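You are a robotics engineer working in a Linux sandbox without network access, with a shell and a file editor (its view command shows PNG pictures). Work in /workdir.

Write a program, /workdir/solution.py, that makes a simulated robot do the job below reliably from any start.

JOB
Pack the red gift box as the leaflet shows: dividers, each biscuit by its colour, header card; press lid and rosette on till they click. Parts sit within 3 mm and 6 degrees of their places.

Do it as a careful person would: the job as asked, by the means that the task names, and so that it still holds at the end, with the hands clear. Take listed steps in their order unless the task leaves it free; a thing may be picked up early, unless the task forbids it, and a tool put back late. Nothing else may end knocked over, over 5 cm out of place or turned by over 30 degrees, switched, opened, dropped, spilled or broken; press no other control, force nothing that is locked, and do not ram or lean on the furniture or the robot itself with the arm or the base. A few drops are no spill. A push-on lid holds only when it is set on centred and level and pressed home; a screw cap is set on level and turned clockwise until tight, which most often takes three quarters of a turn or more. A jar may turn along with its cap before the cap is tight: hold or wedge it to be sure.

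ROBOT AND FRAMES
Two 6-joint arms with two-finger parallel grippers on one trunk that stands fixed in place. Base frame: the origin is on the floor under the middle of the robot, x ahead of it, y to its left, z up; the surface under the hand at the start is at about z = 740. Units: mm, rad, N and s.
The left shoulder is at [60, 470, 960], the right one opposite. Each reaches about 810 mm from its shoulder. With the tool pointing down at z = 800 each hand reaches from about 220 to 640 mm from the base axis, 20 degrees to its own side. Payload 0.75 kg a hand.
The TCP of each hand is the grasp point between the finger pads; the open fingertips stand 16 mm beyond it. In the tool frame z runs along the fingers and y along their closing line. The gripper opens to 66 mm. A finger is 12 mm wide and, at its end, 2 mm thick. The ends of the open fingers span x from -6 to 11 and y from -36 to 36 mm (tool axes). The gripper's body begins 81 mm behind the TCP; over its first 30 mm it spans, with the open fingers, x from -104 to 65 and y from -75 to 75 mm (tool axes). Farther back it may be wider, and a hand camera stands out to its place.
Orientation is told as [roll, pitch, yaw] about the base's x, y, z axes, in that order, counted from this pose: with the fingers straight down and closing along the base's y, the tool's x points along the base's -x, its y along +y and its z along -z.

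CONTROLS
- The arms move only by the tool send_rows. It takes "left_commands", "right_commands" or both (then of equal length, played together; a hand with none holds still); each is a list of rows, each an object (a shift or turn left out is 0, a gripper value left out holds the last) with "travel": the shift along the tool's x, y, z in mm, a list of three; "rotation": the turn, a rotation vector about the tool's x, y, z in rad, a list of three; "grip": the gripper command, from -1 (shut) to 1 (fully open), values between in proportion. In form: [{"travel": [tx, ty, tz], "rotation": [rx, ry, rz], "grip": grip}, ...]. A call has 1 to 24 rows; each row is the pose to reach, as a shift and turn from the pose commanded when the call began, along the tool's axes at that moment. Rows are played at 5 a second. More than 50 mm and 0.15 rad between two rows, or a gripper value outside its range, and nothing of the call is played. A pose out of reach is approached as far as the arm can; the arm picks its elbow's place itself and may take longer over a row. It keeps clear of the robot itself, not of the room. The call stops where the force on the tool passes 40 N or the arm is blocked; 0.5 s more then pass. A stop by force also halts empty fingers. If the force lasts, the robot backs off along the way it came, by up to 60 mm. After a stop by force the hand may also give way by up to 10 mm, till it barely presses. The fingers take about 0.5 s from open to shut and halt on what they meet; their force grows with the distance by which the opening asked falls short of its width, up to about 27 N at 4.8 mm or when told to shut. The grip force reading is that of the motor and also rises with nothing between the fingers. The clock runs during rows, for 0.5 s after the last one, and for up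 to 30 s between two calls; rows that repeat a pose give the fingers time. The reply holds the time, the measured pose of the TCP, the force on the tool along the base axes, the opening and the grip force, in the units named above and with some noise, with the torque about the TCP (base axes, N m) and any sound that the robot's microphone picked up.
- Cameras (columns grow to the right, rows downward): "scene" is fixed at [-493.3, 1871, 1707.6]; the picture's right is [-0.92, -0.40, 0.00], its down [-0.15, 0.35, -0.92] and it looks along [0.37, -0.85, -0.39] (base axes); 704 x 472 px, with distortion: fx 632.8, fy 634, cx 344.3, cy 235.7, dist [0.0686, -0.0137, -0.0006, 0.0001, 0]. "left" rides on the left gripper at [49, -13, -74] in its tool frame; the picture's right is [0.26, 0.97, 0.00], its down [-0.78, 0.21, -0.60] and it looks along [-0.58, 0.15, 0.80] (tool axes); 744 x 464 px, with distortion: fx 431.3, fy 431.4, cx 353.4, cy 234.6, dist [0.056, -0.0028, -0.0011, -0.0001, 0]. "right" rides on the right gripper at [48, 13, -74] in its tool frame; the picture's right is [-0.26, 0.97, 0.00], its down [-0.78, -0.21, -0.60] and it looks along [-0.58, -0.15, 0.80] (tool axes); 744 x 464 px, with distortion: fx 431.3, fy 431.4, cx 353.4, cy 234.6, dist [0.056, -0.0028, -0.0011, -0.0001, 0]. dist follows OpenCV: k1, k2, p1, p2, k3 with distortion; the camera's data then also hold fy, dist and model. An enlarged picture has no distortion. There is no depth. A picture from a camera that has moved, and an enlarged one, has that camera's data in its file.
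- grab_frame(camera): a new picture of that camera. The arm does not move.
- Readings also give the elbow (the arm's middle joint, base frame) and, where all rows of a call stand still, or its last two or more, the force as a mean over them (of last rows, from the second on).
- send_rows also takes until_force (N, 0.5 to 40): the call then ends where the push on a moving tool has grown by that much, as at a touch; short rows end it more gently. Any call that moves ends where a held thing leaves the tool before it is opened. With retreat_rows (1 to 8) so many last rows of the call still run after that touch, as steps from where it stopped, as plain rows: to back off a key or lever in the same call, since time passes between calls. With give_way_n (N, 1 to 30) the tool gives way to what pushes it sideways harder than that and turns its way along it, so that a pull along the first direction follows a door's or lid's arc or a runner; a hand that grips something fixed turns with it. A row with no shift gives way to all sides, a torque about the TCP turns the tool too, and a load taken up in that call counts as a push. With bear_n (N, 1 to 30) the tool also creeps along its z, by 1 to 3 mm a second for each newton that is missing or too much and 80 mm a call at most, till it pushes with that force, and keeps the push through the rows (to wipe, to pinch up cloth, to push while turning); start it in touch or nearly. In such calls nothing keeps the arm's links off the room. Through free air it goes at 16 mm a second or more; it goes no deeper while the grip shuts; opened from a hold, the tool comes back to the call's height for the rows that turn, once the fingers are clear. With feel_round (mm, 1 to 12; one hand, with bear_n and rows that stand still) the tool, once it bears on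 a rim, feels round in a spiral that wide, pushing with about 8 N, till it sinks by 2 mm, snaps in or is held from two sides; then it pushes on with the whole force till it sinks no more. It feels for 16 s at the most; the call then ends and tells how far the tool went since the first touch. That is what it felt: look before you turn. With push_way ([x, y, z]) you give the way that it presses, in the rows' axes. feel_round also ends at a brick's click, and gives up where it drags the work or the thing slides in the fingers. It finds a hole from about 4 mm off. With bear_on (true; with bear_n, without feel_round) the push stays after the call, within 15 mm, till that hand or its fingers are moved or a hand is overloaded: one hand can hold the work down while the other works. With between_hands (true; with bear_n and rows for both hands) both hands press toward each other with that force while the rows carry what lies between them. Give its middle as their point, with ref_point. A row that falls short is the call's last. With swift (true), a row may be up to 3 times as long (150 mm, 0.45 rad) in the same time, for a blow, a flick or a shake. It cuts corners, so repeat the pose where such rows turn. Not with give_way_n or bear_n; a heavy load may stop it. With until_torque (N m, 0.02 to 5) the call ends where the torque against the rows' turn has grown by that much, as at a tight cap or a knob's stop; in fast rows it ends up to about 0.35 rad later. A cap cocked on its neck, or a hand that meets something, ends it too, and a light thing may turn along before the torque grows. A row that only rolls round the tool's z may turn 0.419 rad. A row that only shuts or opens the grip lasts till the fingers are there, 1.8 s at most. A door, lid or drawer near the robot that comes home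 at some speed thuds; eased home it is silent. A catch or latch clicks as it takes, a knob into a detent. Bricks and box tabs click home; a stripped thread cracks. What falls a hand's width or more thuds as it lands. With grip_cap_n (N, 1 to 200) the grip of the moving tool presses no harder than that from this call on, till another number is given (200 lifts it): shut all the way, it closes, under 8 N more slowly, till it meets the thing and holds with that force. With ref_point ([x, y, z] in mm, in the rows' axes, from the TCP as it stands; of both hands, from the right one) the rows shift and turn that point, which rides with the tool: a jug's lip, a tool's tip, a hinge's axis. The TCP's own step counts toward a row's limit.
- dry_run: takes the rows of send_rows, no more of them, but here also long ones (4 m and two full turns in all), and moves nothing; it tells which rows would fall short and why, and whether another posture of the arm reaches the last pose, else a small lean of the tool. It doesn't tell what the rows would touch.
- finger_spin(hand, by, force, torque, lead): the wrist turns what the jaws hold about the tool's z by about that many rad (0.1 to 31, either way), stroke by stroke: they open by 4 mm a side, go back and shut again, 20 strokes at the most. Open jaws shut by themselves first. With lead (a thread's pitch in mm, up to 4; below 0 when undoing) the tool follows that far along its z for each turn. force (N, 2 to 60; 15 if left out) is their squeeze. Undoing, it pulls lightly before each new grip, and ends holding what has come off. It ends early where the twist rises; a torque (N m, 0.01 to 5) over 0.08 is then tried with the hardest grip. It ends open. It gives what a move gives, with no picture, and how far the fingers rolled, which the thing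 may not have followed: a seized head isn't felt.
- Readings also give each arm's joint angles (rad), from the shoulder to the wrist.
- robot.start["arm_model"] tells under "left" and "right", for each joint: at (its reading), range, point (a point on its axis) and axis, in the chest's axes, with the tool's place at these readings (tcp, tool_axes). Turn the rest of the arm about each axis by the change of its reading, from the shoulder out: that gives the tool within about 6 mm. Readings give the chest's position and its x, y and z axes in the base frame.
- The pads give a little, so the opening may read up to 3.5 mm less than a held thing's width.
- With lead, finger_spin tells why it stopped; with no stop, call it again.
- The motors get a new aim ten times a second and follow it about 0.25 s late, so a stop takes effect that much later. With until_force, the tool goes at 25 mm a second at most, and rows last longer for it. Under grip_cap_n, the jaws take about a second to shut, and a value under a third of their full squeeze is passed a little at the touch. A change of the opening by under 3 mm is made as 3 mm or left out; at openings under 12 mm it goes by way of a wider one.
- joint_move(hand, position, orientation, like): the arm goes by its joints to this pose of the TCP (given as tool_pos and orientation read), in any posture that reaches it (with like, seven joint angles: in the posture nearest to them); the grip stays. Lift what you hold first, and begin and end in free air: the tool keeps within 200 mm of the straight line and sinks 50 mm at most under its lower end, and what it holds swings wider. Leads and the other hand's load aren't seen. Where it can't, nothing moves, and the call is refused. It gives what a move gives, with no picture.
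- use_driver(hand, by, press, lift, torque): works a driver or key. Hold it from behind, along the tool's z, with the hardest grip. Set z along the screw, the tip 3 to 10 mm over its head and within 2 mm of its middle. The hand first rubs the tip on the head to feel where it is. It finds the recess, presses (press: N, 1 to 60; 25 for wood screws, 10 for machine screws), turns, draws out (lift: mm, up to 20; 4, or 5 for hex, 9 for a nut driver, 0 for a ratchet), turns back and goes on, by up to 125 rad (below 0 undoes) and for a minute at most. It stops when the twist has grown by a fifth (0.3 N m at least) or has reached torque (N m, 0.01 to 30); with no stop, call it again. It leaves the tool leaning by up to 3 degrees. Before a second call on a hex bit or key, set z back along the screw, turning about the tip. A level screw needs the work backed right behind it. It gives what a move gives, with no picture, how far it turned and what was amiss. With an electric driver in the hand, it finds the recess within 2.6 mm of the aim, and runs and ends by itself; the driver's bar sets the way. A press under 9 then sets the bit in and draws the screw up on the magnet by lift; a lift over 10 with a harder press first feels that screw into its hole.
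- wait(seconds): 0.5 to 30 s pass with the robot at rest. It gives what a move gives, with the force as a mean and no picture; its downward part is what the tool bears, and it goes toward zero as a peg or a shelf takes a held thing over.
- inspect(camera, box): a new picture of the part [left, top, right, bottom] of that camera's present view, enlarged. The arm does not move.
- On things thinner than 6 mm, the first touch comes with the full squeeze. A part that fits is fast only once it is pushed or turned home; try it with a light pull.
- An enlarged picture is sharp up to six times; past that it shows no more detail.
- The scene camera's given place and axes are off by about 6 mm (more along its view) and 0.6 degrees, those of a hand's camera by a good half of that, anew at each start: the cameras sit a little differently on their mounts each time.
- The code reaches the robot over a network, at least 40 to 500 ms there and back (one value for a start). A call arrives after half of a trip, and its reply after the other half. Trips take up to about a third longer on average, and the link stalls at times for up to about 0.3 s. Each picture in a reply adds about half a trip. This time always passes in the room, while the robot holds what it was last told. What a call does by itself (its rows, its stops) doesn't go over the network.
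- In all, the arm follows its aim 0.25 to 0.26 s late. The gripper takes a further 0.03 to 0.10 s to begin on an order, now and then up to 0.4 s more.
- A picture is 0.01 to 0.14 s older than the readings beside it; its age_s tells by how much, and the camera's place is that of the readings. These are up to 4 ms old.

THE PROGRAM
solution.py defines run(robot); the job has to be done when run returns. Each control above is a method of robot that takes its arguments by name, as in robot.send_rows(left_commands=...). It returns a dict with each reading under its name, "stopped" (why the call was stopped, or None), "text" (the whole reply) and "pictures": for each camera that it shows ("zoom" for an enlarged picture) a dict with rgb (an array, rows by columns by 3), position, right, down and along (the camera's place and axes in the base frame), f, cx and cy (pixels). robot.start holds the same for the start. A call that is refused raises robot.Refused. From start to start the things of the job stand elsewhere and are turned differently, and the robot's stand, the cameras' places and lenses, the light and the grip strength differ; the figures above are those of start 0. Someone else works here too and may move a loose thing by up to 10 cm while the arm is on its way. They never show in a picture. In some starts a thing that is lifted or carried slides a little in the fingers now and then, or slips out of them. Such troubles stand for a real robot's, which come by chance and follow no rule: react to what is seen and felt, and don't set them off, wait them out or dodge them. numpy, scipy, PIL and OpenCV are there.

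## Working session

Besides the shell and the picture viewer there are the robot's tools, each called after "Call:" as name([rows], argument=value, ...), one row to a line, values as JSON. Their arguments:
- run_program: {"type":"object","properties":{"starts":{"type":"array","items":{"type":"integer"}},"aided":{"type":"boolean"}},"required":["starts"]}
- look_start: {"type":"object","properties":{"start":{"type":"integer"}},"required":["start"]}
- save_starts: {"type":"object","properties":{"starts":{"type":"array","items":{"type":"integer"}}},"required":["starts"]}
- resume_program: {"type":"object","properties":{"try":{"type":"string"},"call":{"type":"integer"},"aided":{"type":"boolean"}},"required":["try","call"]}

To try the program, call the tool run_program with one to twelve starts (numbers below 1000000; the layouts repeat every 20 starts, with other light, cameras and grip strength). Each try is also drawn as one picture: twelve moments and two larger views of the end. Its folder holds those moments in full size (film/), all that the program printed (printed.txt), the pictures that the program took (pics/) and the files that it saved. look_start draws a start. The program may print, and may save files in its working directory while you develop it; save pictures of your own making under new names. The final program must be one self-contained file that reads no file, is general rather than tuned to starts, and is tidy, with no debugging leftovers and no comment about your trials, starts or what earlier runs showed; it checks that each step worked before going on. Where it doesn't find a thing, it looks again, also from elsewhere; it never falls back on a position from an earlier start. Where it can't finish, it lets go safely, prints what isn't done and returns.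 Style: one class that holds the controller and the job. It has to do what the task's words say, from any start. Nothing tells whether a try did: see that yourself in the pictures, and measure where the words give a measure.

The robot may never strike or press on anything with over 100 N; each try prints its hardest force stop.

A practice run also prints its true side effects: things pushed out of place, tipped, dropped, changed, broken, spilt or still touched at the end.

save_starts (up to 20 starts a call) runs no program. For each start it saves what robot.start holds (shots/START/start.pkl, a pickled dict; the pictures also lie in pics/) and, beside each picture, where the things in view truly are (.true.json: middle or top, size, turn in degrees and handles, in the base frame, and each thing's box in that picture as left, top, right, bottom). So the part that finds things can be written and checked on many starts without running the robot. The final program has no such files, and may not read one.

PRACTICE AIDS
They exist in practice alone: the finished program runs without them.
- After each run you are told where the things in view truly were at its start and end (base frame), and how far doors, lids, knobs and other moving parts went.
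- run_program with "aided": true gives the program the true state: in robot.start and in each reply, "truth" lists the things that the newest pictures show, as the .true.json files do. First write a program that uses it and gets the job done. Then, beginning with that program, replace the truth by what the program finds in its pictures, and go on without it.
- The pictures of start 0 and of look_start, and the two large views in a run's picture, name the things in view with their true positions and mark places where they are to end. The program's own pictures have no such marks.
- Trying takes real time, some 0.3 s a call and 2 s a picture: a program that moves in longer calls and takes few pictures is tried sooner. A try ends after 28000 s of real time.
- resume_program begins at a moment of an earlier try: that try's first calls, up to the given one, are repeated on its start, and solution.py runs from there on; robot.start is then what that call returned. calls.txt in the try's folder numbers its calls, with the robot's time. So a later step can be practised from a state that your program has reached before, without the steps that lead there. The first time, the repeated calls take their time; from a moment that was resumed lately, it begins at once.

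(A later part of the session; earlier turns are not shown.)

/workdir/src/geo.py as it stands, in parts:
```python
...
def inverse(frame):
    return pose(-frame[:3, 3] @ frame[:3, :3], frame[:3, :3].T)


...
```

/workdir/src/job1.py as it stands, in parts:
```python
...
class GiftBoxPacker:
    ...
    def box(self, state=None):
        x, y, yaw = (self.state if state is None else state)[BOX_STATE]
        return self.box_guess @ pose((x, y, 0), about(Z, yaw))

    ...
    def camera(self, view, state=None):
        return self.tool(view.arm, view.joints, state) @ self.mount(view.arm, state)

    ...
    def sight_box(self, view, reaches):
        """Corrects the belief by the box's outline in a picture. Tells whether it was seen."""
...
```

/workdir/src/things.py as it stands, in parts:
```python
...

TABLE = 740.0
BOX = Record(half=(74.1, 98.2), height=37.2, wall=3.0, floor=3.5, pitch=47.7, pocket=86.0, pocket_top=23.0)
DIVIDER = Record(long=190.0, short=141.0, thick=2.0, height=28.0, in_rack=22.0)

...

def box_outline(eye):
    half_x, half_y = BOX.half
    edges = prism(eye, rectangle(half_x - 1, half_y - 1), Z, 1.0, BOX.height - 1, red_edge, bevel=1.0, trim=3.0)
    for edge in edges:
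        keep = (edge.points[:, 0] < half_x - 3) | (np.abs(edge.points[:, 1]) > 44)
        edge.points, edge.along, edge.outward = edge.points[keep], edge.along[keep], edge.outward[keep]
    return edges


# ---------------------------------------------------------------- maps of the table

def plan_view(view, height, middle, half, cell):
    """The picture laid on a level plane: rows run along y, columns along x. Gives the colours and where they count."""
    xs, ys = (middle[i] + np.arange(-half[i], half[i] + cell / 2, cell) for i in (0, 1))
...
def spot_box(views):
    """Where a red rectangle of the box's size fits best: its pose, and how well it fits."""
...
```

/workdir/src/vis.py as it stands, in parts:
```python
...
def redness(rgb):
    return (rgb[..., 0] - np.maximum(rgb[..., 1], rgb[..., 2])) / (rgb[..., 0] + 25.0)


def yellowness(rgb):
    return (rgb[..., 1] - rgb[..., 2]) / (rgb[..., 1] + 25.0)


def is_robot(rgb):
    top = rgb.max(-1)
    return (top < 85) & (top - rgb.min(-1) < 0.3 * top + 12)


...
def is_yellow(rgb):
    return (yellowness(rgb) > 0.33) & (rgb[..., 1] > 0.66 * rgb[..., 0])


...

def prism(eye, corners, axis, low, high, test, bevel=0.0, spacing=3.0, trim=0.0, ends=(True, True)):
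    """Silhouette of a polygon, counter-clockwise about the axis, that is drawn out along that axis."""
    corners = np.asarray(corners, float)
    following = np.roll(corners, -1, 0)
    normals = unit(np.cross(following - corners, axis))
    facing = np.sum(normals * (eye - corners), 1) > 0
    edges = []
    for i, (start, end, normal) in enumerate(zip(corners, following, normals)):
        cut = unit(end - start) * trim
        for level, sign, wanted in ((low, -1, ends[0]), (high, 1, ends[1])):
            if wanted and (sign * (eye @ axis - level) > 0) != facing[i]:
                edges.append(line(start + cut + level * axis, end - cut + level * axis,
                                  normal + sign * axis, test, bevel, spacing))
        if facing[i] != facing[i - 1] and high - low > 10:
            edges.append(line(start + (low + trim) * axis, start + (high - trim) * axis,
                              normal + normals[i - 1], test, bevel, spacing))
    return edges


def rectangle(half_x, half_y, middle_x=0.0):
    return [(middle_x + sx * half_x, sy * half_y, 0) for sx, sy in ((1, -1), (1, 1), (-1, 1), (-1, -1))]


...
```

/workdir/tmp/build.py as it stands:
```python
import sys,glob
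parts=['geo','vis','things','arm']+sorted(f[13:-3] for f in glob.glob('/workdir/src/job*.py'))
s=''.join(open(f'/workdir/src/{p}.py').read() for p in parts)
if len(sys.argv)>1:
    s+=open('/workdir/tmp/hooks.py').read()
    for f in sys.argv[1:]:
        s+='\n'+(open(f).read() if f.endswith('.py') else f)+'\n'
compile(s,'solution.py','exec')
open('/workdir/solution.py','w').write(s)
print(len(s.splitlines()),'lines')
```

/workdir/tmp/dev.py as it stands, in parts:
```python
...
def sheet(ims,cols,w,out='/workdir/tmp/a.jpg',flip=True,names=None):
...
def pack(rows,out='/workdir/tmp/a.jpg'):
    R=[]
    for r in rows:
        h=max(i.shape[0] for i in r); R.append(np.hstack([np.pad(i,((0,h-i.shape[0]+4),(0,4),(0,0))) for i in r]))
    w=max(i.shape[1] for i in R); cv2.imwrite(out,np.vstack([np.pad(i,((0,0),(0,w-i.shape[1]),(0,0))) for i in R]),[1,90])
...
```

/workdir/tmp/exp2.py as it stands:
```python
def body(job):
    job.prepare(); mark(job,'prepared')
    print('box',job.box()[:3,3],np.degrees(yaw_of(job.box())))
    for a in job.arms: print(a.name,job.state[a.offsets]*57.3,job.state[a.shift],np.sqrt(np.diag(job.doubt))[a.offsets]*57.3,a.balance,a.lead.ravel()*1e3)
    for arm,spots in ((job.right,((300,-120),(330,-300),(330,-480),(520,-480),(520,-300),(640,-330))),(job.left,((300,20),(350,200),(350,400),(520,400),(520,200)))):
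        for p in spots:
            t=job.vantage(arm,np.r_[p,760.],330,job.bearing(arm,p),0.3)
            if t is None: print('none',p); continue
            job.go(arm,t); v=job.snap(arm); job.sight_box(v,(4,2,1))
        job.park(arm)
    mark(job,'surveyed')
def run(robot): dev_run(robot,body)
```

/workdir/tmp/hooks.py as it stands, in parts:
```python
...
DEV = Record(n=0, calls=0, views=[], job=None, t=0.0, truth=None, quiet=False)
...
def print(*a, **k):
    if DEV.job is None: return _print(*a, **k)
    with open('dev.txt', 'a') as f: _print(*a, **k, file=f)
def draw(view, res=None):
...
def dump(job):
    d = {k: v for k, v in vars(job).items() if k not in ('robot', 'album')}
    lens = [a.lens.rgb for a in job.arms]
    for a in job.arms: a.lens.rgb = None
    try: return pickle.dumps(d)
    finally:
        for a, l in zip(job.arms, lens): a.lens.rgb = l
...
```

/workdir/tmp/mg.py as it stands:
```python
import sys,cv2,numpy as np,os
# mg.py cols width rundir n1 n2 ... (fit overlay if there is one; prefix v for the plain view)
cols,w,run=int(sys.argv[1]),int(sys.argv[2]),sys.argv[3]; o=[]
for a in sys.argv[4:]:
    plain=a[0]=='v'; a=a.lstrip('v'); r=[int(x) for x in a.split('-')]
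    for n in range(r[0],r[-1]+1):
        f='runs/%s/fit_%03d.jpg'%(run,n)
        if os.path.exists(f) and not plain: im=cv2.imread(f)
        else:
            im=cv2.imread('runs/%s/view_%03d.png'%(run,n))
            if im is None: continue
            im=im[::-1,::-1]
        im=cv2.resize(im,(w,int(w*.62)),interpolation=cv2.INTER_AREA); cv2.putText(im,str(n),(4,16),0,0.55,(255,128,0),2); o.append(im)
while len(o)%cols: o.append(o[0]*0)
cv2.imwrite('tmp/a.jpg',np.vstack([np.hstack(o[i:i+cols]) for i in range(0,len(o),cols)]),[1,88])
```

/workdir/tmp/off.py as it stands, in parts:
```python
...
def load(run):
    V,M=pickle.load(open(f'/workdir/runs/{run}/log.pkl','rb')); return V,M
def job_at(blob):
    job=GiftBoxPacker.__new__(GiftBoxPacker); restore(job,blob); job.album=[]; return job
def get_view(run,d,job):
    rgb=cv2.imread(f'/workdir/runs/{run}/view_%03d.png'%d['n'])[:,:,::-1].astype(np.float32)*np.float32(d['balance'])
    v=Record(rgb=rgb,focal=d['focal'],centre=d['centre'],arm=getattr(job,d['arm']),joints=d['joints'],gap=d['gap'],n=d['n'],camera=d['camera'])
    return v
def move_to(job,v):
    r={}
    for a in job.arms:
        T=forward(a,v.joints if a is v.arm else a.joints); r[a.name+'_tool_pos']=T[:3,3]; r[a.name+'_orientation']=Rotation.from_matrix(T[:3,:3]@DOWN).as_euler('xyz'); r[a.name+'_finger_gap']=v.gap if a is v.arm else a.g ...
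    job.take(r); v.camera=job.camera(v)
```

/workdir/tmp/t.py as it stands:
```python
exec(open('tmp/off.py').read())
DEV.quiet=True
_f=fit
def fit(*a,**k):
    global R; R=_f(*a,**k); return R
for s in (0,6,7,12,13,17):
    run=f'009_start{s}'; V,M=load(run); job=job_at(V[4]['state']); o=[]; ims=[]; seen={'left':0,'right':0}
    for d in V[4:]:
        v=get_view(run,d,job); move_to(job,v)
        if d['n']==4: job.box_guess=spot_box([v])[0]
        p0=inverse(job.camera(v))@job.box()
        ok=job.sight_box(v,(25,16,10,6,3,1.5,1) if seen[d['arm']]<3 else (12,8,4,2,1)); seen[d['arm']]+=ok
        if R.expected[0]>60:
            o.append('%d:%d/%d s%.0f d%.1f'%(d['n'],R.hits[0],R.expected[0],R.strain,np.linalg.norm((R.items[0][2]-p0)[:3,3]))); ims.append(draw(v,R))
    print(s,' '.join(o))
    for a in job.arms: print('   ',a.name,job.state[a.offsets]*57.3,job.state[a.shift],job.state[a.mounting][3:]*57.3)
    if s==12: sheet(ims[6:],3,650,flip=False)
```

View /workdir/tmp/a.jpg

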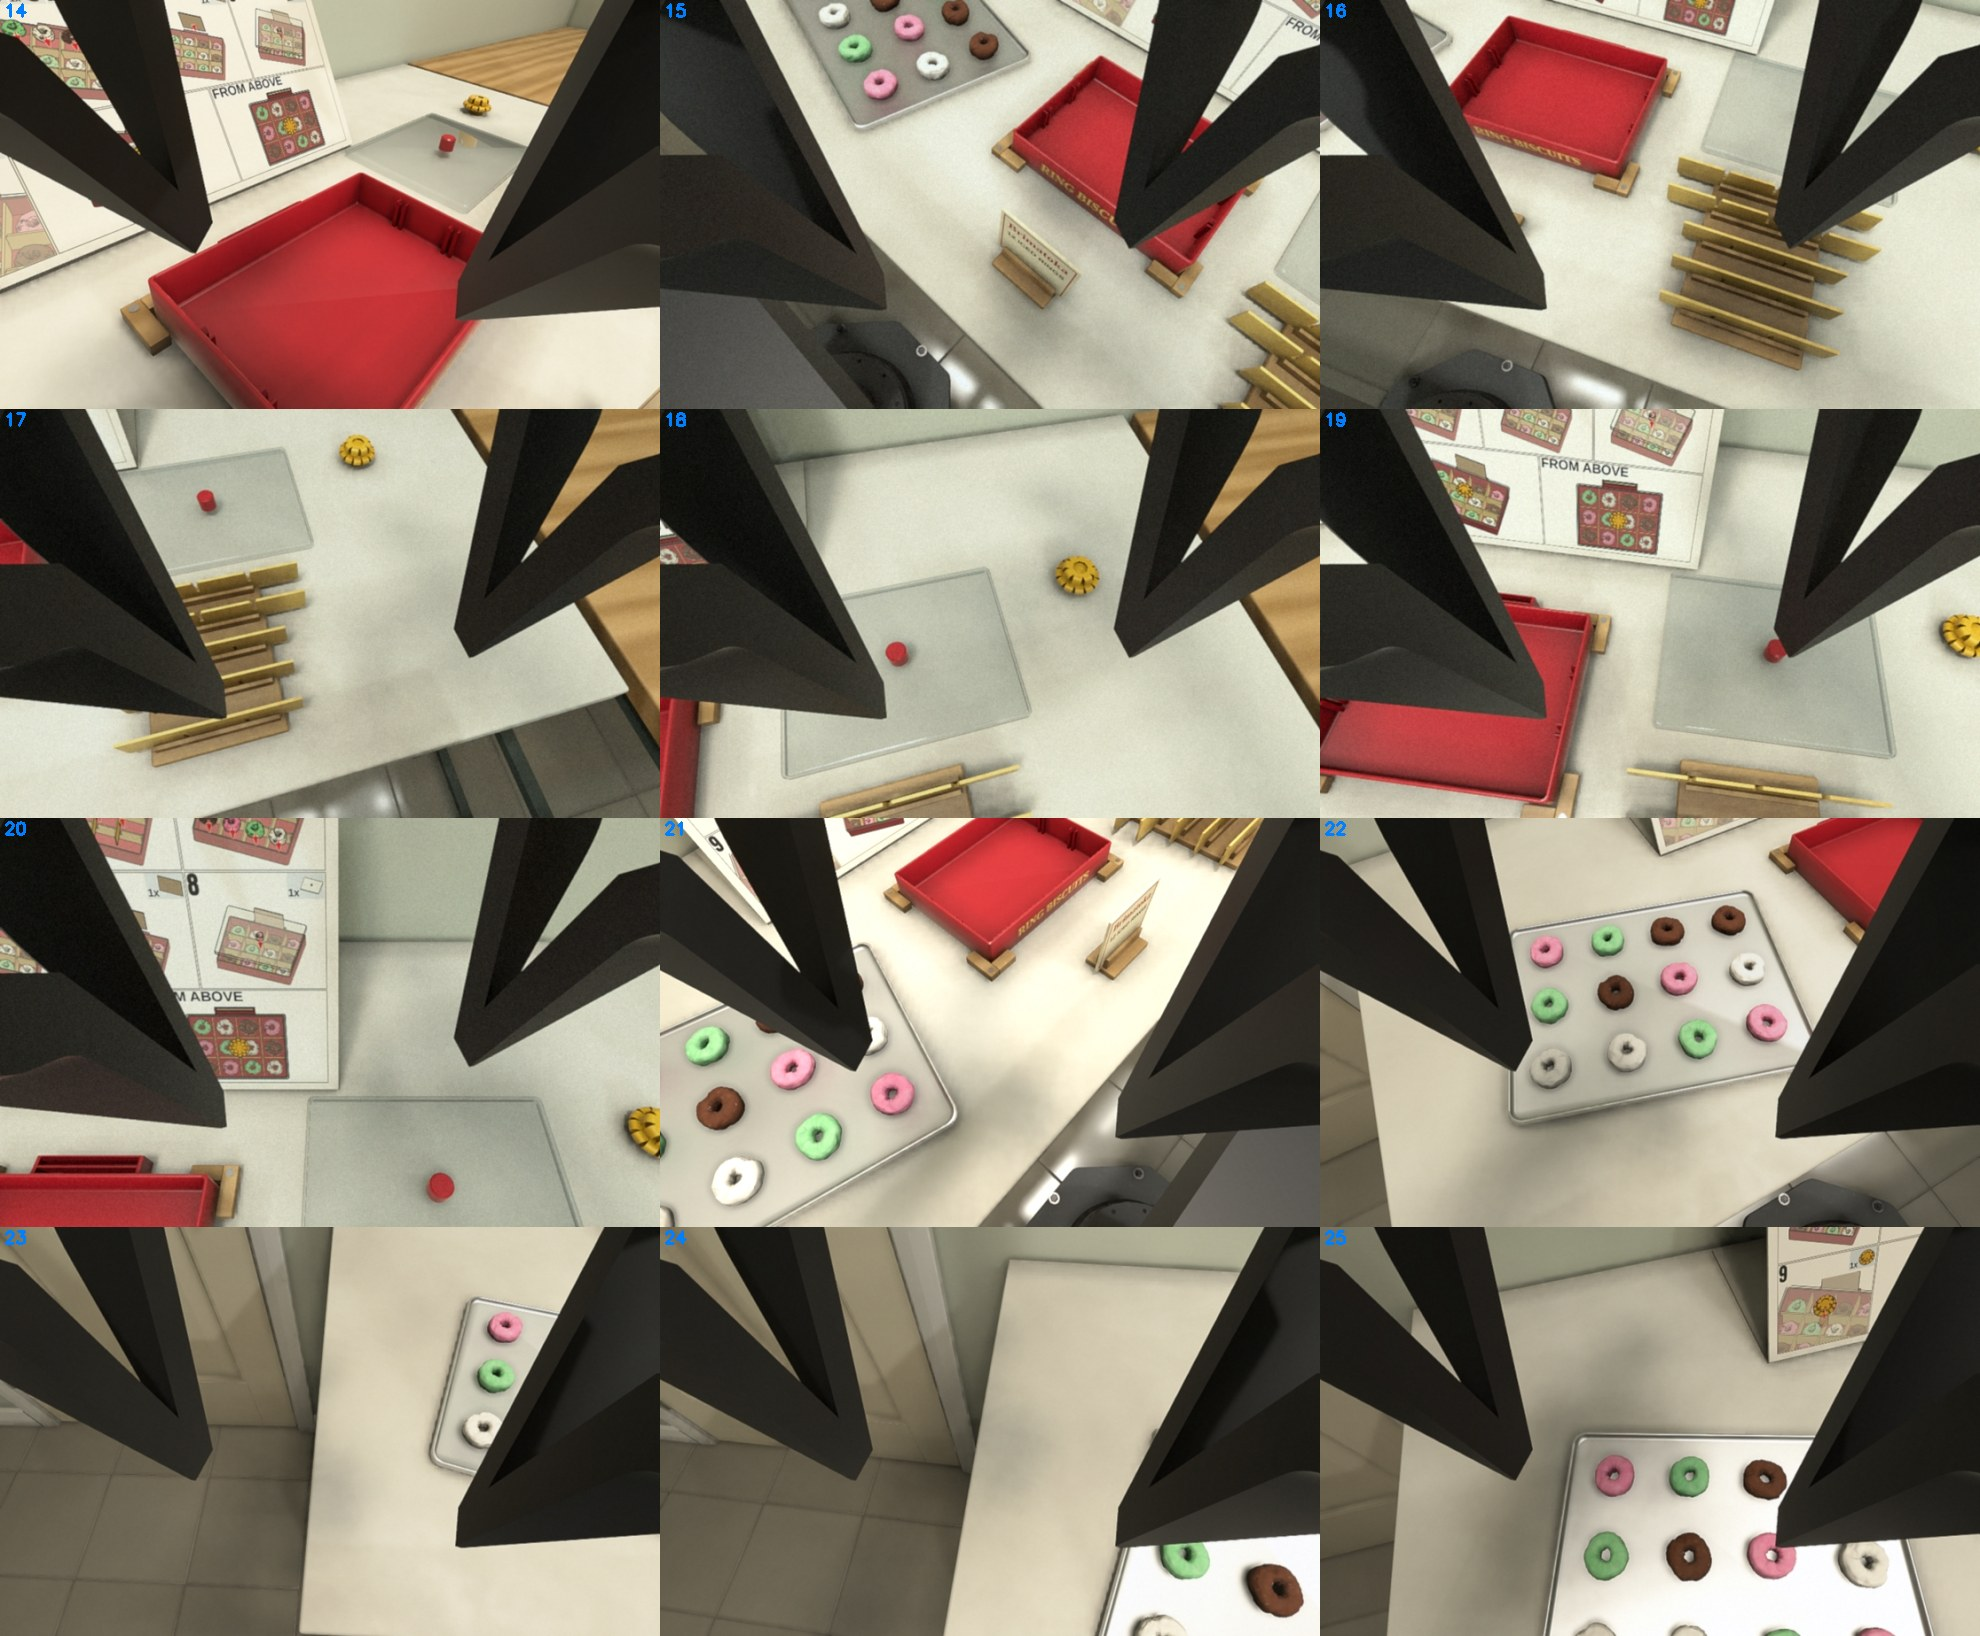

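```bash
cd /workdir; python tmp/t.py; cat runs/009_start0/printed.txt | grep -E "fit|left|right|box" | head -18
```

```text
0 4:117/185 s2 d3.8 5:139/158 s8 d3.7 6:76/116 s17 d5.6 7:115/141 s37 d5.8 8:75/154 s33 d7.9 9:71/103 s8 d2.8 10:129/142 s1 d16.2 11:83/111 s12 d2.4 12:85/128 s10 d2.6 13:108/133 s3 d1.7 14:76/102 s2 d1.0 15:138/202 s6 d2.5 16:62/83 s15 d5.8 21:109/166 s7 d3.9 22:86/119 s2 d1.9
    left [ 0.76 -0.07  0.16 -0.27 -2.4   1.5 ] [-0.6  -3.78 -0.46] [-0.4   0.38 -0.09]
    right [-0.43  0.06  0.28 -0.13 -1.49  1.73] [-0.35  3.41  2.51] [-0.01 -0.59  0.15]
6 4:111/191 s5 d2.2 5:135/163 s15 d4.9 6:57/115 s40 d7.5 7:75/141 s5 d1.9 8:45/184 s30 d7.2 9:70/113 s8 d3.1 10:121/164 s4 d2.1 11:63/107 s21 d6.0 12:68/152 s16 d2.7 13:101/139 s53 d12.2 14:71/100 s6 d1.6 15:106/139 s10 d2.4 16:111/139 s30 d10.7 17:110/137 s30 d6.8 20:44/67 s17 d5.9 22:107/130 s7 d3.4 23:120/147 s8 d2.8
    left [ 0.84 -0.21 -0.33 -2.19  2.04 -1.36] [ 5.52 -4.29 -0.79] [0.21 0.6  0.24]
    right [-0.02 -0.32  0.06 -2.36  0.38  0.72] [-6.17  5.77 -2.11] [ 0.57 -0.61  0.23]
7 4:115/185 s2 d5.4 5:133/149 s5 d3.2 6:85/104 s23 d5.6 7:83/138 s18 d4.8 8:66/129 s45 d8.6 9:76/104 s26 d5.0 10:119/126 s2 d15.4 11:87/109 s3 d1.7 12:82/100 s2 d1.7 13:82/115 s3 d2.3 14:78/111 s4 d0.8 15:108/196 s12 d7.5 16:55/74 s12 d5.5 21:92/142 s3 d2.4 22:78/188 s1 d1.4 25:43/82 s11 d4.1
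    left [ 0.98  0.25 -0.42  0.3   2.29  1.64] [ 3.94 -2.28 -0.56] [-0.06  0.12 -0.52]
    right [-0.01 -0.27  0.09  2.02 -2.15  1.34] [-3.65  0.31 -1.36] [-0.21 -0.41 -0.17]
12 4:114/185 s7 d4.7 5:102/170 s8 d2.9 6:89/109 s19 d6.8 7:95/139 s31 d5.4 8:70/130 s51 d10.7 9:72/105 s8 d2.5 10:72/150 s4 d10.2 11:52/118 s16 d7.9 12:112/181 s33 d8.1 13:105/134 s17 d3.0 14:78/112 s4 d2.3 15:136/176 s33 d8.1 16:116/181 s31 d7.6 19:84/127 s12 d4.2 21:91/158 s9 d2.6 22:48/68 s4 d3.7
    left [ 0.31  0.05 -0.71  0.32  0.68  2.98] [-0.31 -6.57 -1.3 ] [ 0.13  0.19 -0.08]
    right [ 0.41 -0.36 -0.24 -3.3   0.45  1.06] [-1.07  7.86 -4.61] [ 0.27 -0.21  0.07]
13 4:110/161 s3 d4.1 5:81/144 s8 d3.1 6:78/119 s30 d6.5 7:79/182 s11 d4.2 8:81/140 s23 d7.6 9:79/104 s7 d1.7 10:107/131 s3 d15.6 11:96/118 s13 d4.6 12:101/128 s5 d1.8 13:89/123 s9 d1.8 14:77/103 s6 d1.6 15:69/185 s7 d3.1 21:98/187 s11 d3.8 22:73/174 s5 d1.4
    left [ 0.65  0.06 -0.43 -0.17 -1.    0.42] [-1.45 -7.76 -0.46] [-0.28 -0.15 -0.19]
    right [-0.29 -0.47  0.7  -1.74 -0.17  2.25] [-0.26  8.51  2.24] [ 0.22 -0.75 -0.16]
17 4:111/186 s6 d1.8 5:127/160 s18 d5.6 6:68/114 s21 d6.2 7:108/137 s33 d6.1 8:71/115 s38 d8.5 9:72/99 s12 d3.3 10:97/120 s6 d13.9 11:78/129 s16 d4.6 12:102/153 s53 d8.9 13:94/137 s11 d3.5 14:88/93 s21 d4.1 15:111/175 s20 d5.6 16:95/159 s23 d6.5 21:73/188 s2 d1.7
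    left [-0.44 -0.18 -0.57  4.3   0.7   1.66] [-3.5  -6.38 -2.93] [ 0.01 -0.1  -0.2 ]
    right [ 0.15 -0.28 -0.21 -2.34  1.23  1.74] [ 2.48  7.81 -4.49] [-0.18 -0.32  0.01]
   fit calibrate_camera<prepare [0, 1] hits [104 102] of [104 103] strain 2.8
   fit calibrate_camera<prepare [2, 3] hits [ 72 101] of [ 72 103] strain 4.6
   fit sight_box<find_box [4] hits [125] of [168] strain 0.6
   fit sight_box<calibrate_arm [5] hits [125] of [156] strain 0.9
   fit sight_box<calibrate_arm [6] hits [112] of [117] strain 5.7
   fit sight_box<calibrate_arm [7] hits [104] of [143] strain 4.4
   fit sight_box<calibrate_arm [8] hits [114] of [131] strain 3.2
   fit sight_box<calibrate_arm [9] hits [104] of [104] strain 2.4
   fit sight_box<calibrate_arm [10] hits [132] of [143] strain 1.4
   fit sight_box<calibrate_arm [11] hits [100] of [102] strain 9.3
   fit sight_box<calibrate_arm [12] hits [94] of [129] strain 4.2
   fit sight_box<calibrate_arm [13] hits [114] of [134] strain 3.2
   fit sight_box<calibrate_arm [14] hits [96] of [99] strain 2.3
box [447.07 -54.55 740.  ] 0.25539038670683945
left [ 0.11 -0.18  0.23 -0.22 -2.26  1.47] [-1.62  0.87 -1.4 ] [0.51 0.29 0.34 0.13 0.26 0.43] [0.94 0.98 1.1 ] [  1.68  21.84   6.69   3.05   0.91   4.63  -2.14 -18.14  -7.23  -2.38  -1.26  -3.63]
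right [-0.18  0.04 -0.12  0.89 -1.08  1.65] [ 1.41 -1.43 -0.78] [0.52 0.23 0.28 0.11 0.23 0.36] [0.93 0.98 1.12] [  2.81  19.27   7.8    2.48   1.22   1.31  -2.4  -16.6   -6.76  -3.58  -3.1   -1.31]
   fit sight_box<body [15] hits [138] of [198] strain 0.3
   fit sight_box<body [16] hits [66] of [83] strain 0.4
```

```bash
cd /workdir; cp solution.py /tmp/cur.py; python tmp/build.py tmp/exp2.py; diff runs/009_start0/solution.py solution.py
```

```text
860 lines
133,134c133,134
<     return (redness(inside) > 0.25) & (yellowness(inside) < 0.15) & (redness(inside) > redness(outside) + 0.2) \
<         & (outside[..., 1] > inside[..., 1] + 15) & ~is_robot(outside) & ~is_yellow(outside)
---
>     return (redness(inside) > 0.25) & (yellowness(inside) < 0.15) & (redness(inside) > redness(outside) + 0.15) \
>         & (outside[..., 1] > inside[..., 1] + 15) & ~is_robot(outside) & (yellowness(outside) < 0.14)
783a784,787
> _print = print
> def print(*a, **k):
>     if DEV.job is None: return _print(*a, **k)
>     with open('dev.txt', 'a') as f: _print(*a, **k, file=f)
840c844
<     except Exception: print(traceback.format_exc()[-900:])
---
>     except Exception as e: print(traceback.format_exc()[-1500:]); _print('EXC', repr(e)[:150])
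```

```bash
cd /workdir; cat > tmp/t.py <<'E'
exec(open('tmp/off.py').read())
DEV.quiet=True
_f=fit
def fit(*a,**k):
    global R; R=_f(*a,**k); return R
run='009_start0'; V,M=load(run); job=job_at(V[4]['state'])
for d in V[4:8]:
    v=get_view(run,d,job); move_to(job,v)
    live=job_at(d['state'])
    print(d['n'],'state diff',np.abs(live.state-job.state).max(),'doubt',np.abs(np.sqrt(np.diag(live.doubt))-np.sqrt(np.diag(job.doubt))).max(), np.abs(job.camera(v)-d['camera']).max())
    print(np.sqrt(np.diag(live.doubt))[21:42], np.sqrt(np.diag(job.doubt))[21:42],sep='\n')
    if d['n']==4: job.box_guess=spot_box([v])[0]
    job.sight_box(v,(20,12,8,4,2,1)); print(R.hits,R.expected,R.strain)
E
python tmp/t.py
```

```text
4 state diff 0.0 doubt 0.0 0.0
[0.01 0.01 0.01 0.04 0.04 0.04 8.   8.   4.   0.2  0.19 0.16 0.   0.   0.   0.74 0.74 0.74 0.   0.   0.  ]
[0.01 0.01 0.01 0.04 0.04 0.04 8.   8.   4.   0.2  0.19 0.16 0.   0.   0.   0.74 0.74 0.74 0.   0.   0.  ]
[114] [185] 1.51813703529756
5 state diff 14.8828229975068 doubt 0.1332874874986434 1.974671122682821
[0.01 0.01 0.01 0.01 0.01 0.04 7.64 7.64 3.03 0.2  0.19 0.16 0.   0.   0.   0.75 0.75 0.75 0.   0.   0.  ]
[0.01 0.01 0.01 0.01 0.01 0.04 7.64 7.65 3.03 0.2  0.19 0.16 0.   0.   0.   0.75 0.75 0.75 0.   0.   0.  ]
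[139] [158] 8.199934815958043
6 state diff 13.534824864517645 doubt 0.27553879274944926 0.9371330354942984
[0.01 0.01 0.01 0.   0.01 0.02 7.64 7.64 2.99 0.2  0.19 0.16 0.   0.   0.   0.74 0.74 0.74 0.   0.   0.  ]
[0.01 0.01 0.01 0.   0.01 0.03 7.64 7.64 3.   0.2  0.19 0.16 0.   0.   0.   0.74 0.74 0.74 0.   0.   0.  ]
[79] [116] 15.251936816389748
7 state diff 11.667174299017338 doubt 0.18430088481496654 1.2951573060531878
[0.01 0.01 0.01 0.   0.01 0.01 7.64 7.64 2.93 0.2  0.19 0.16 0.   0.   0.   0.78 0.78 0.78 0.   0.   0.  ]
[0.01 0.01 0.01 0.   0.01 0.02 7.64 7.64 2.94 0.2  0.19 0.16 0.   0.   0.   0.74 0.74 0.74 0.   0.   0.  ]
[114] [141] 31.497694371826803
```

```bash
cd /workdir; cat >> tmp/t.py <<'E'
live=job_at(V[5]['state']); print(live.box_guess, job.box_guess, live.state[42:], job.state[42:], live.box(), job.box(),sep='\n')
E
python tmp/t.py | tail -20; python tmp/mg.py 2 744 009_start0 4 5
```

```text
[0.01 0.01 0.01 0.   0.01 0.02 7.64 7.64 2.94 0.2  0.19 0.16 0.   0.   0.   0.74 0.74 0.74 0.   0.   0.  ]
[114] [141] 31.497694371826803
[[  1.    -0.07   0.   445.  ]
 [  0.07   1.     0.   -60.  ]
 [  0.     0.     1.   740.  ]
 [  0.     0.     0.     1.  ]]
[[  1.    -0.07   0.   445.  ]
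 [  0.07   1.     0.   -60.  ]
 [  0.     0.     1.   740.  ]
 [  0.     0.     0.     1.  ]]
[ 0.82  8.32 -0.03]
[ 8.49  3.43 -0.04]
[[  1.    -0.04   0.   445.23]
 [  0.04   1.     0.   -51.65]
 [  0.     0.     1.   740.  ]
 [  0.     0.     0.     1.  ]]
[[  1.    -0.03   0.   453.23]
 [  0.03   1.     0.   -55.99]
 [  0.     0.     1.   740.  ]
 [  0.     0.     0.     1.  ]]
```

```bash
cd /workdir; cat > tmp/t.py <<'E'
exec(open('tmp/off.py').read())
DEV.quiet=True
_f=fit
def fit(*a,**k):
    global R; R=_f(*a,**k); return R
run='009_start0'; V,M=load(run); job=job_at(V[4]['state']); ims=[]
for d in V[4:6]:
    v=get_view(run,d,job); move_to(job,v)
    if d['n']==4: job.box_guess=spot_box([v])[0]
    job.sight_box(v,(20,12,8,4,2,1)); print(R.hits,R.expected,R.strain, BOX)
    ims+= [draw(v,R), cv2.imread(f'runs/{run}/fit_%03d.jpg'%d['n'])]
sheet(ims,2,744,flip=False)
E
python tmp/t.py
```

```text
[114] [185] 1.51813703529756 namespace(half=(74.1, 98.2), height=37.2, wall=3.0, floor=3.5, pitch=47.7, pocket=86.0, pocket_top=23.0)
[139] [158] 8.199934815958043 namespace(half=(74.1, 98.2), height=37.2, wall=3.0, floor=3.5, pitch=47.7, pocket=86.0, pocket_top=23.0)
```

View /workdir/tmp/a.jpg

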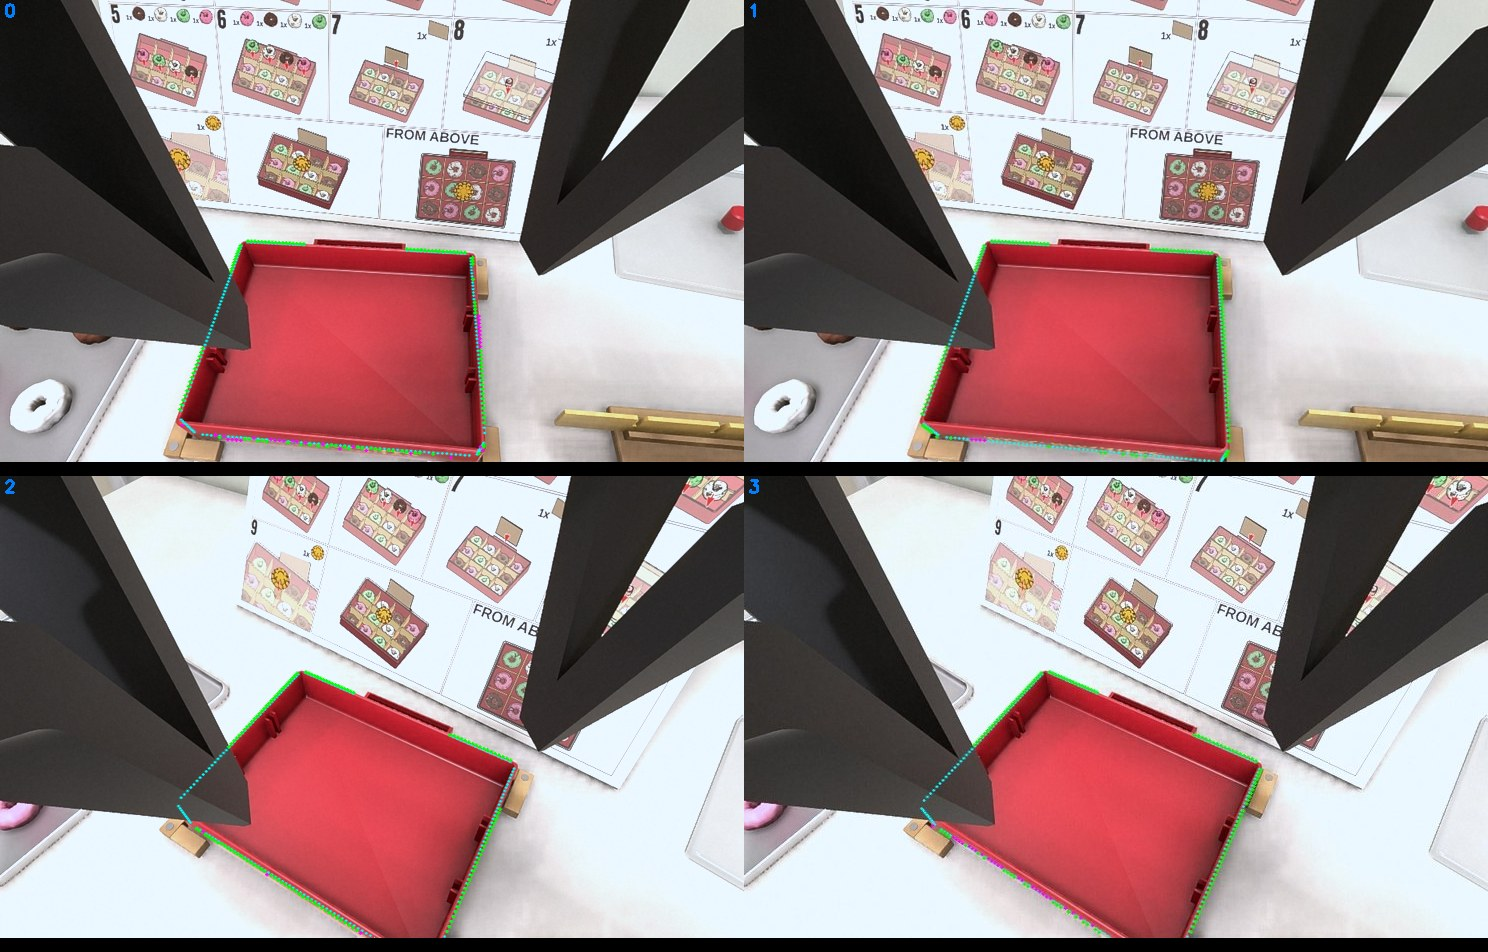

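```bash
cd /workdir; python - <<'E'
import re
s=open('src/things.py').read()
a=s.index('def box_outline'); b=s.index('# ---------------------------------------------------------------- maps')
s=s[:a]+'''def box_outline(eye):
    """The box's silhouette, without the pocket and without the foot of a wall that is seen at a glancing angle."""
    half_x, half_y = BOX.half
    edges = prism(eye, rectangle(half_x - 1, half_y - 1), Z, 1.0, BOX.height - 1, red_edge, bevel=1.0, trim=3.0)
    for edge in edges:
        points, rays = edge.points, eye - edge.points
        outward = np.sum(rays * edge.outward * (1, 1, 0), 1)
        thin(edge, ((points[:, 0] < half_x - 3) | (np.abs(points[:, 1]) > 44))
             & ((points[:, 2] > 2) | (outward > GLANCING * rays[:, 2])))
    return edges


'''+s[b:]
s=s.replace('TABLE = 740.0\n','TABLE = 740.0\nGLANCING = 0.5\n')
open('src/things.py','w').write(s)
s=open('src/vis.py').read()
s=s.replace('''def prism(''','''def thin(edge, keep):
    edge.points, edge.along, edge.outward = edge.points[keep], edge.along[keep], edge.outward[keep]


def prism(''')
s=s.replace("& ~is_robot(outside) & (yellowness(outside) < 0.14)","& ~is_robot(outside) & ~is_yellow(outside)").replace("redness(outside) + 0.15","redness(outside) + 0.2")
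open('src/vis.py','w').write(s)
E
cat > tmp/t.py <<'E'
exec(open('tmp/off.py').read())
DEV.quiet=True
_f=fit
def fit(*a,**k):
    global R; R=_f(*a,**k); return R
for GLANCING in (0.5,0.8,5):
  for s in (0,6,7,12,13,17):
    run=f'009_start{s}'; V,M=load(run); job=job_at(V[4]['state']); o=[]; ims=[]; seen={'left':0,'right':0}
    for d in V[4:]:
        v=get_view(run,d,job); move_to(job,v)
        if d['n']==4: job.box_guess=spot_box([v])[0]
        p0=inverse(job.camera(v))@job.box()
        ok=job.sight_box(v,(25,16,10,6,3,1.5,1) if seen[d['arm']]<3 else (12,8,4,2,1)); seen[d['arm']]+=ok
        if R.expected[0]>40:
            o.append('%d:%d/%d s%.0f d%.1f'%(d['n'],R.hits[0],R.expected[0],R.strain,np.linalg.norm((R.items[0][2]-p0)[:3,3]))); ims.append(draw(v,R))
    print(s,' '.join(o))
    if s==12 and GLANCING==0.5: sheet(ims[:12],3,650,flip=False)
  print()
E
python tmp/t.py
```

```text
0 4:116/119 s1 d3.5 5:73/78 s1 d1.4 6:113/117 s2 d2.2 7:98/104 s3 d1.8 8:114/131 s2 d1.6 9:104/104 s2 d0.9 10:77/80 s1 d12.6 11:101/103 s2 d1.0 12:94/97 s4 d1.3 13:78/99 s3 d2.6 14:96/99 s2 d1.2 15:87/90 s0 d0.7 16:66/83 s0 d0.7 21:77/78 s1 d0.9 22:85/108 s2 d2.3
6 4:118/127 s1 d3.9 5:104/113 s2 d1.6 6:83/106 s6 d1.7 7:103/104 s3 d1.3 8:107/117 s2 d1.9 9:92/98 s1 d0.9 10:70/75 s2 d9.7 11:94/101 s5 d2.5 12:91/99 s6 d1.4 13:117/135 s4 d1.5 14:91/95 s2 d0.6 15:77/85 s3 d1.2 16:105/123 s2 d2.4 17:112/137 s2 d1.2 22:112/124 s2 d1.6 23:119/148 s4 d2.0
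7 4:116/120 s3 d4.0 5:73/73 s2 d1.7 6:84/101 s5 d0.5 7:104/105 s3 d1.2 8:91/115 s1 d1.5 9:89/93 s1 d0.7 10:71/72 s1 d19.2 11:105/107 s3 d1.6 12:92/92 s4 d2.1 13:88/115 s3 d2.3 14:92/95 s3 d1.0 15:123/149 s2 d1.3 16:56/74 s1 d1.4 21:94/132 s1 d1.1 22:79/86 s1 d1.5 25:45/57 s5 d2.3
12 4:110/119 s2 d4.8 5:111/113 s1 d0.7 6:105/110 s3 d1.5 7:94/99 s1 d1.1 8:123/124 s1 d1.0 9:100/104 s1 d0.6 10:77/82 s1 d7.2 11:93/115 s2 d2.3 12:158/179 s5 d1.8 13:84/108 s2 d0.8 14:73/81 s1 d0.4 15:144/176 s2 d1.8 16:119/135 s1 d0.5 21:94/113 s1 d1.2 22:49/67 s0 d0.6
13 4:110/113 s0 d2.7 5:80/78 s1 d1.0 6:108/115 s5 d3.3 7:112/118 s2 d1.2 8:100/127 s1 d1.0 9:95/98 s2 d0.8 10:77/77 s1 d10.2 11:117/118 s3 d2.3 12:88/89 s2 d1.8 13:91/123 s3 d2.2 14:102/103 s2 d0.5 15:78/82 s3 d2.3 16:45/50 s1 d2.0 21:120/127 s1 d1.0 22:77/82 s3 d1.5
17 4:110/122 s2 d5.4 5:108/110 s4 d2.5 6:108/111 s2 d1.5 7:96/99 s3 d1.9 8:106/111 s3 d1.8 9:99/100 s1 d0.5 10:77/81 s4 d11.2 11:113/118 s7 d4.7 12:71/69 s4 d2.4 13:59/103 s5 d2.3 14:70/73 s4 d1.5 15:100/115 s2 d1.1 16:69/72 s2 d1.6 21:78/83 s1 d0.7 22:47/55 s2 d2.6

0 4:116/119 s1 d3.5 5:73/78 s1 d1.4 6:113/117 s2 d2.2 7:98/104 s3 d1.8 8:103/111 s2 d1.8 9:104/104 s2 d0.8 10:77/80 s1 d12.6 11:100/102 s2 d1.0 12:94/97 s4 d1.3 13:59/62 s3 d2.6 14:96/99 s2 d1.2 15:87/90 s0 d0.5 21:77/78 s1 d1.1 22:57/63 s2 d2.2
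6 4:118/127 s1 d3.9 5:104/113 s2 d1.6 6:83/106 s6 d1.7 7:103/104 s3 d1.3 8:107/117 s2 d1.9 9:92/98 s1 d0.9 10:70/75 s2 d9.7 11:94/101 s5 d2.5 12:91/99 s6 d1.4 13:85/92 s3 d1.4 14:91/95 s1 d0.5 15:77/85 s2 d1.2 16:44/57 s5 d3.5 17:41/44 s0 d1.0 22:62/63 s1 d1.5 23:44/46 s1 d1.1
7 4:116/120 s3 d4.0 5:73/73 s2 d1.7 6:84/101 s5 d0.5 7:104/105 s3 d1.2 8:92/97 s1 d1.5 9:89/93 s1 d0.7 10:71/72 s1 d19.2 11:105/107 s3 d1.6 12:92/92 s4 d2.1 13:86/93 s4 d2.5 14:92/95 s2 d0.9 15:86/88 s2 d1.3 21:75/76 s1 d1.2 22:79/86 s2 d1.6 25:45/57 s6 d2.4
12 4:110/119 s2 d4.8 5:111/113 s1 d0.7 6:105/110 s3 d1.5 7:94/99 s1 d1.1 8:101/102 s2 d1.1 9:99/104 s1 d0.6 10:77/82 s1 d7.2 11:93/105 s2 d2.3 12:108/117 s5 d2.1 13:88/90 s4 d0.9 14:72/80 s0 d0.2 15:99/115 s1 d1.2 16:80/81 s1 d0.3 21:48/52 s1 d1.3 22:50/67 s0 d1.5
13 4:110/113 s0 d2.7 5:80/78 s1 d1.0 6:108/115 s5 d3.3 7:112/118 s2 d1.2 8:100/102 s1 d1.0 9:95/98 s2 d0.8 10:77/77 s1 d10.2 11:117/118 s3 d2.3 12:88/89 s2 d1.8 13:87/90 s3 d2.2 14:102/103 s3 d0.5 15:78/82 s3 d2.4 16:45/50 s1 d2.0 21:121/127 s1 d0.9 22:77/82 s3 d1.6
17 4:110/122 s2 d5.4 5:108/110 s4 d2.5 6:108/111 s2 d1.5 7:96/99 s3 d1.9 8:106/111 s3 d1.8 9:99/100 s1 d0.5 10:77/81 s4 d11.2 11:113/118 s8 d4.7 12:71/69 s4 d2.4 13:59/61 s5 d2.3 14:70/73 s3 d1.5 15:100/115 s2 d1.1 16:69/72 s2 d1.6 21:78/83 s1 d0.9 22:47/55 s2 d3.0

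0 4:116/119 s1 d3.5 5:73/78 s1 d1.4 6:113/117 s2 d2.2 7:98/104 s3 d1.8 8:103/111 s2 d1.8 9:104/104 s2 d0.8 10:77/80 s1 d12.6 11:100/102 s2 d1.0 12:94/97 s4 d1.3 13:59/62 s3 d2.6 14:96/99 s2 d1.2 15:87/90 s0 d0.5 21:77/78 s1 d1.1 22:57/63 s2 d2.2
6 4:118/127 s1 d3.9 5:104/113 s2 d1.6 6:83/106 s6 d1.7 7:103/104 s3 d1.3 8:107/117 s2 d1.9 9:92/98 s1 d0.9 10:70/75 s2 d9.7 11:94/101 s5 d2.5 12:91/99 s6 d1.4 13:85/92 s3 d1.4 14:91/95 s1 d0.5 15:77/85 s2 d1.2 16:44/57 s5 d3.5 17:41/44 s0 d1.0 22:62/63 s1 d1.5 23:44/46 s1 d1.1
7 4:116/120 s3 d4.0 5:73/73 s2 d1.7 6:84/101 s5 d0.5 7:104/105 s3 d1.2 8:92/97 s1 d1.5 9:89/93 s1 d0.7 10:71/72 s1 d19.2 11:105/107 s3 d1.6 12:92/92 s4 d2.1 13:86/93 s4 d2.5 14:92/95 s2 d0.9 15:86/88 s2 d1.3 21:75/76 s1 d1.2 22:79/86 s2 d1.6 25:45/57 s6 d2.4
12 4:110/119 s2 d4.8 5:111/113 s1 d0.7 6:105/110 s3 d1.5 7:94/99 s1 d1.1 8:101/102 s2 d1.1 9:99/104 s1 d0.6 10:77/82 s1 d7.2 11:93/105 s2 d2.3 12:108/117 s5 d2.1 13:88/90 s4 d0.9 14:72/80 s0 d0.2 15:99/115 s1 d1.2 16:80/81 s1 d0.3 21:48/52 s1 d1.3
13 4:110/113 s0 d2.7 5:80/78 s1 d1.0 6:108/115 s5 d3.3 7:112/118 s2 d1.2 8:100/102 s1 d1.0 9:95/98 s2 d0.8 10:77/77 s1 d10.2 11:117/118 s3 d2.3 12:88/89 s2 d1.8 13:87/90 s3 d2.2 14:102/103 s3 d0.5 15:78/82 s3 d2.4 21:121/127 s1 d0.9 22:77/82 s3 d1.6
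17 4:110/122 s2 d5.4 5:108/110 s4 d2.5 6:108/111 s2 d1.5 7:96/99 s3 d1.9 8:106/111 s3 d1.8 9:99/100 s1 d0.5 10:77/81 s4 d11.2 11:113/118 s8 d4.7 12:71/69 s4 d2.4 13:59/61 s5 d2.3 14:70/73 s3 d1.5 15:100/115 s2 d1.1 16:69/72 s2 d1.6 21:78/83 s1 d0.9
```

```bash
cd /workdir; sed -i 's/GLANCING = 0.5/GLANCING = 0.6/' src/things.py; cat >> tmp/off.py <<'E'
def album(run,first=4):
    V,M=load(run); job=job_at(V[4]['state']); out=[]; seen={'left':0,'right':0}; q=DEV.quiet; DEV.quiet=True
    for d in V[4:]:
        v=get_view(run,d,job); move_to(job,v)
        if d['n']==4: job.box_guess=spot_box([v])[0]
        seen[d['arm']]+=job.sight_box(v,(25,16,10,6,3,1.5,1) if seen[d['arm']]<3 else (12,8,4,2,1)); v.camera=job.camera(v); out.append(v)
    st=job.state.copy()
    for a in job.arms: st[a.flex]=0
    for v in out: v.camera=job.camera(v,st)
    DEV.quiet=q
    return job,[v for v in out if v.n>=first],V
def up(im): return np.clip(im,0,255).astype(np.uint8).transpose(1,0,2)[::-1,::-1,::-1].copy()
E
cat > tmp/t.py <<'E'
exec(open('tmp/off.py').read())
A={}
for s in (0,6,7,12,13,17):
    job,views,V=album(f'009_start{s}'); A[s]=(job,views,json.load(open(glob.glob(f'shots/{s}/pics/*scene*.true.json')[0]))['things'])
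pickle.dump(A,open('/tmp/A.pkl','wb'))
ims=[]
for s,(job,views,T) in A.items():
    st=[]
    for v in views[11:]:
        rgb,c,p=plan_view(v,752,(500,-50),(310,640),1.4); st.append(np.where(c[...,None],rgb,np.nan))
    ims.append(up(np.nan_to_num(np.nanmedian(st,0))))
pack([ims[0:2],ims[2:4],ims[4:6]])
print(T[:2])
E
python tmp/t.py 2>&1 | grep -v Warn
```

```text
  ims.append(up(np.nan_to_num(np.nanmedian(st,0))))
[{'name': 'long divider', 'centre': [364.0, -400.0, 762.0], 'size': [190.0, 2.0, 28.0], 'yaw': -90.0, 'tilt': 0, 'foot_top_z': [748.0, 776.0], 'box': [312, 299, 387, 375]}, {'name': 'long divider', 'centre': [396.0, -400.0, 762.0], 'size': [190.0, 2.0, 28.0], 'yaw': -90.0, 'tilt': 0, 'foot_top_z': [748.0, 776.0], 'box': [333, 295, 411, 368]}]
```

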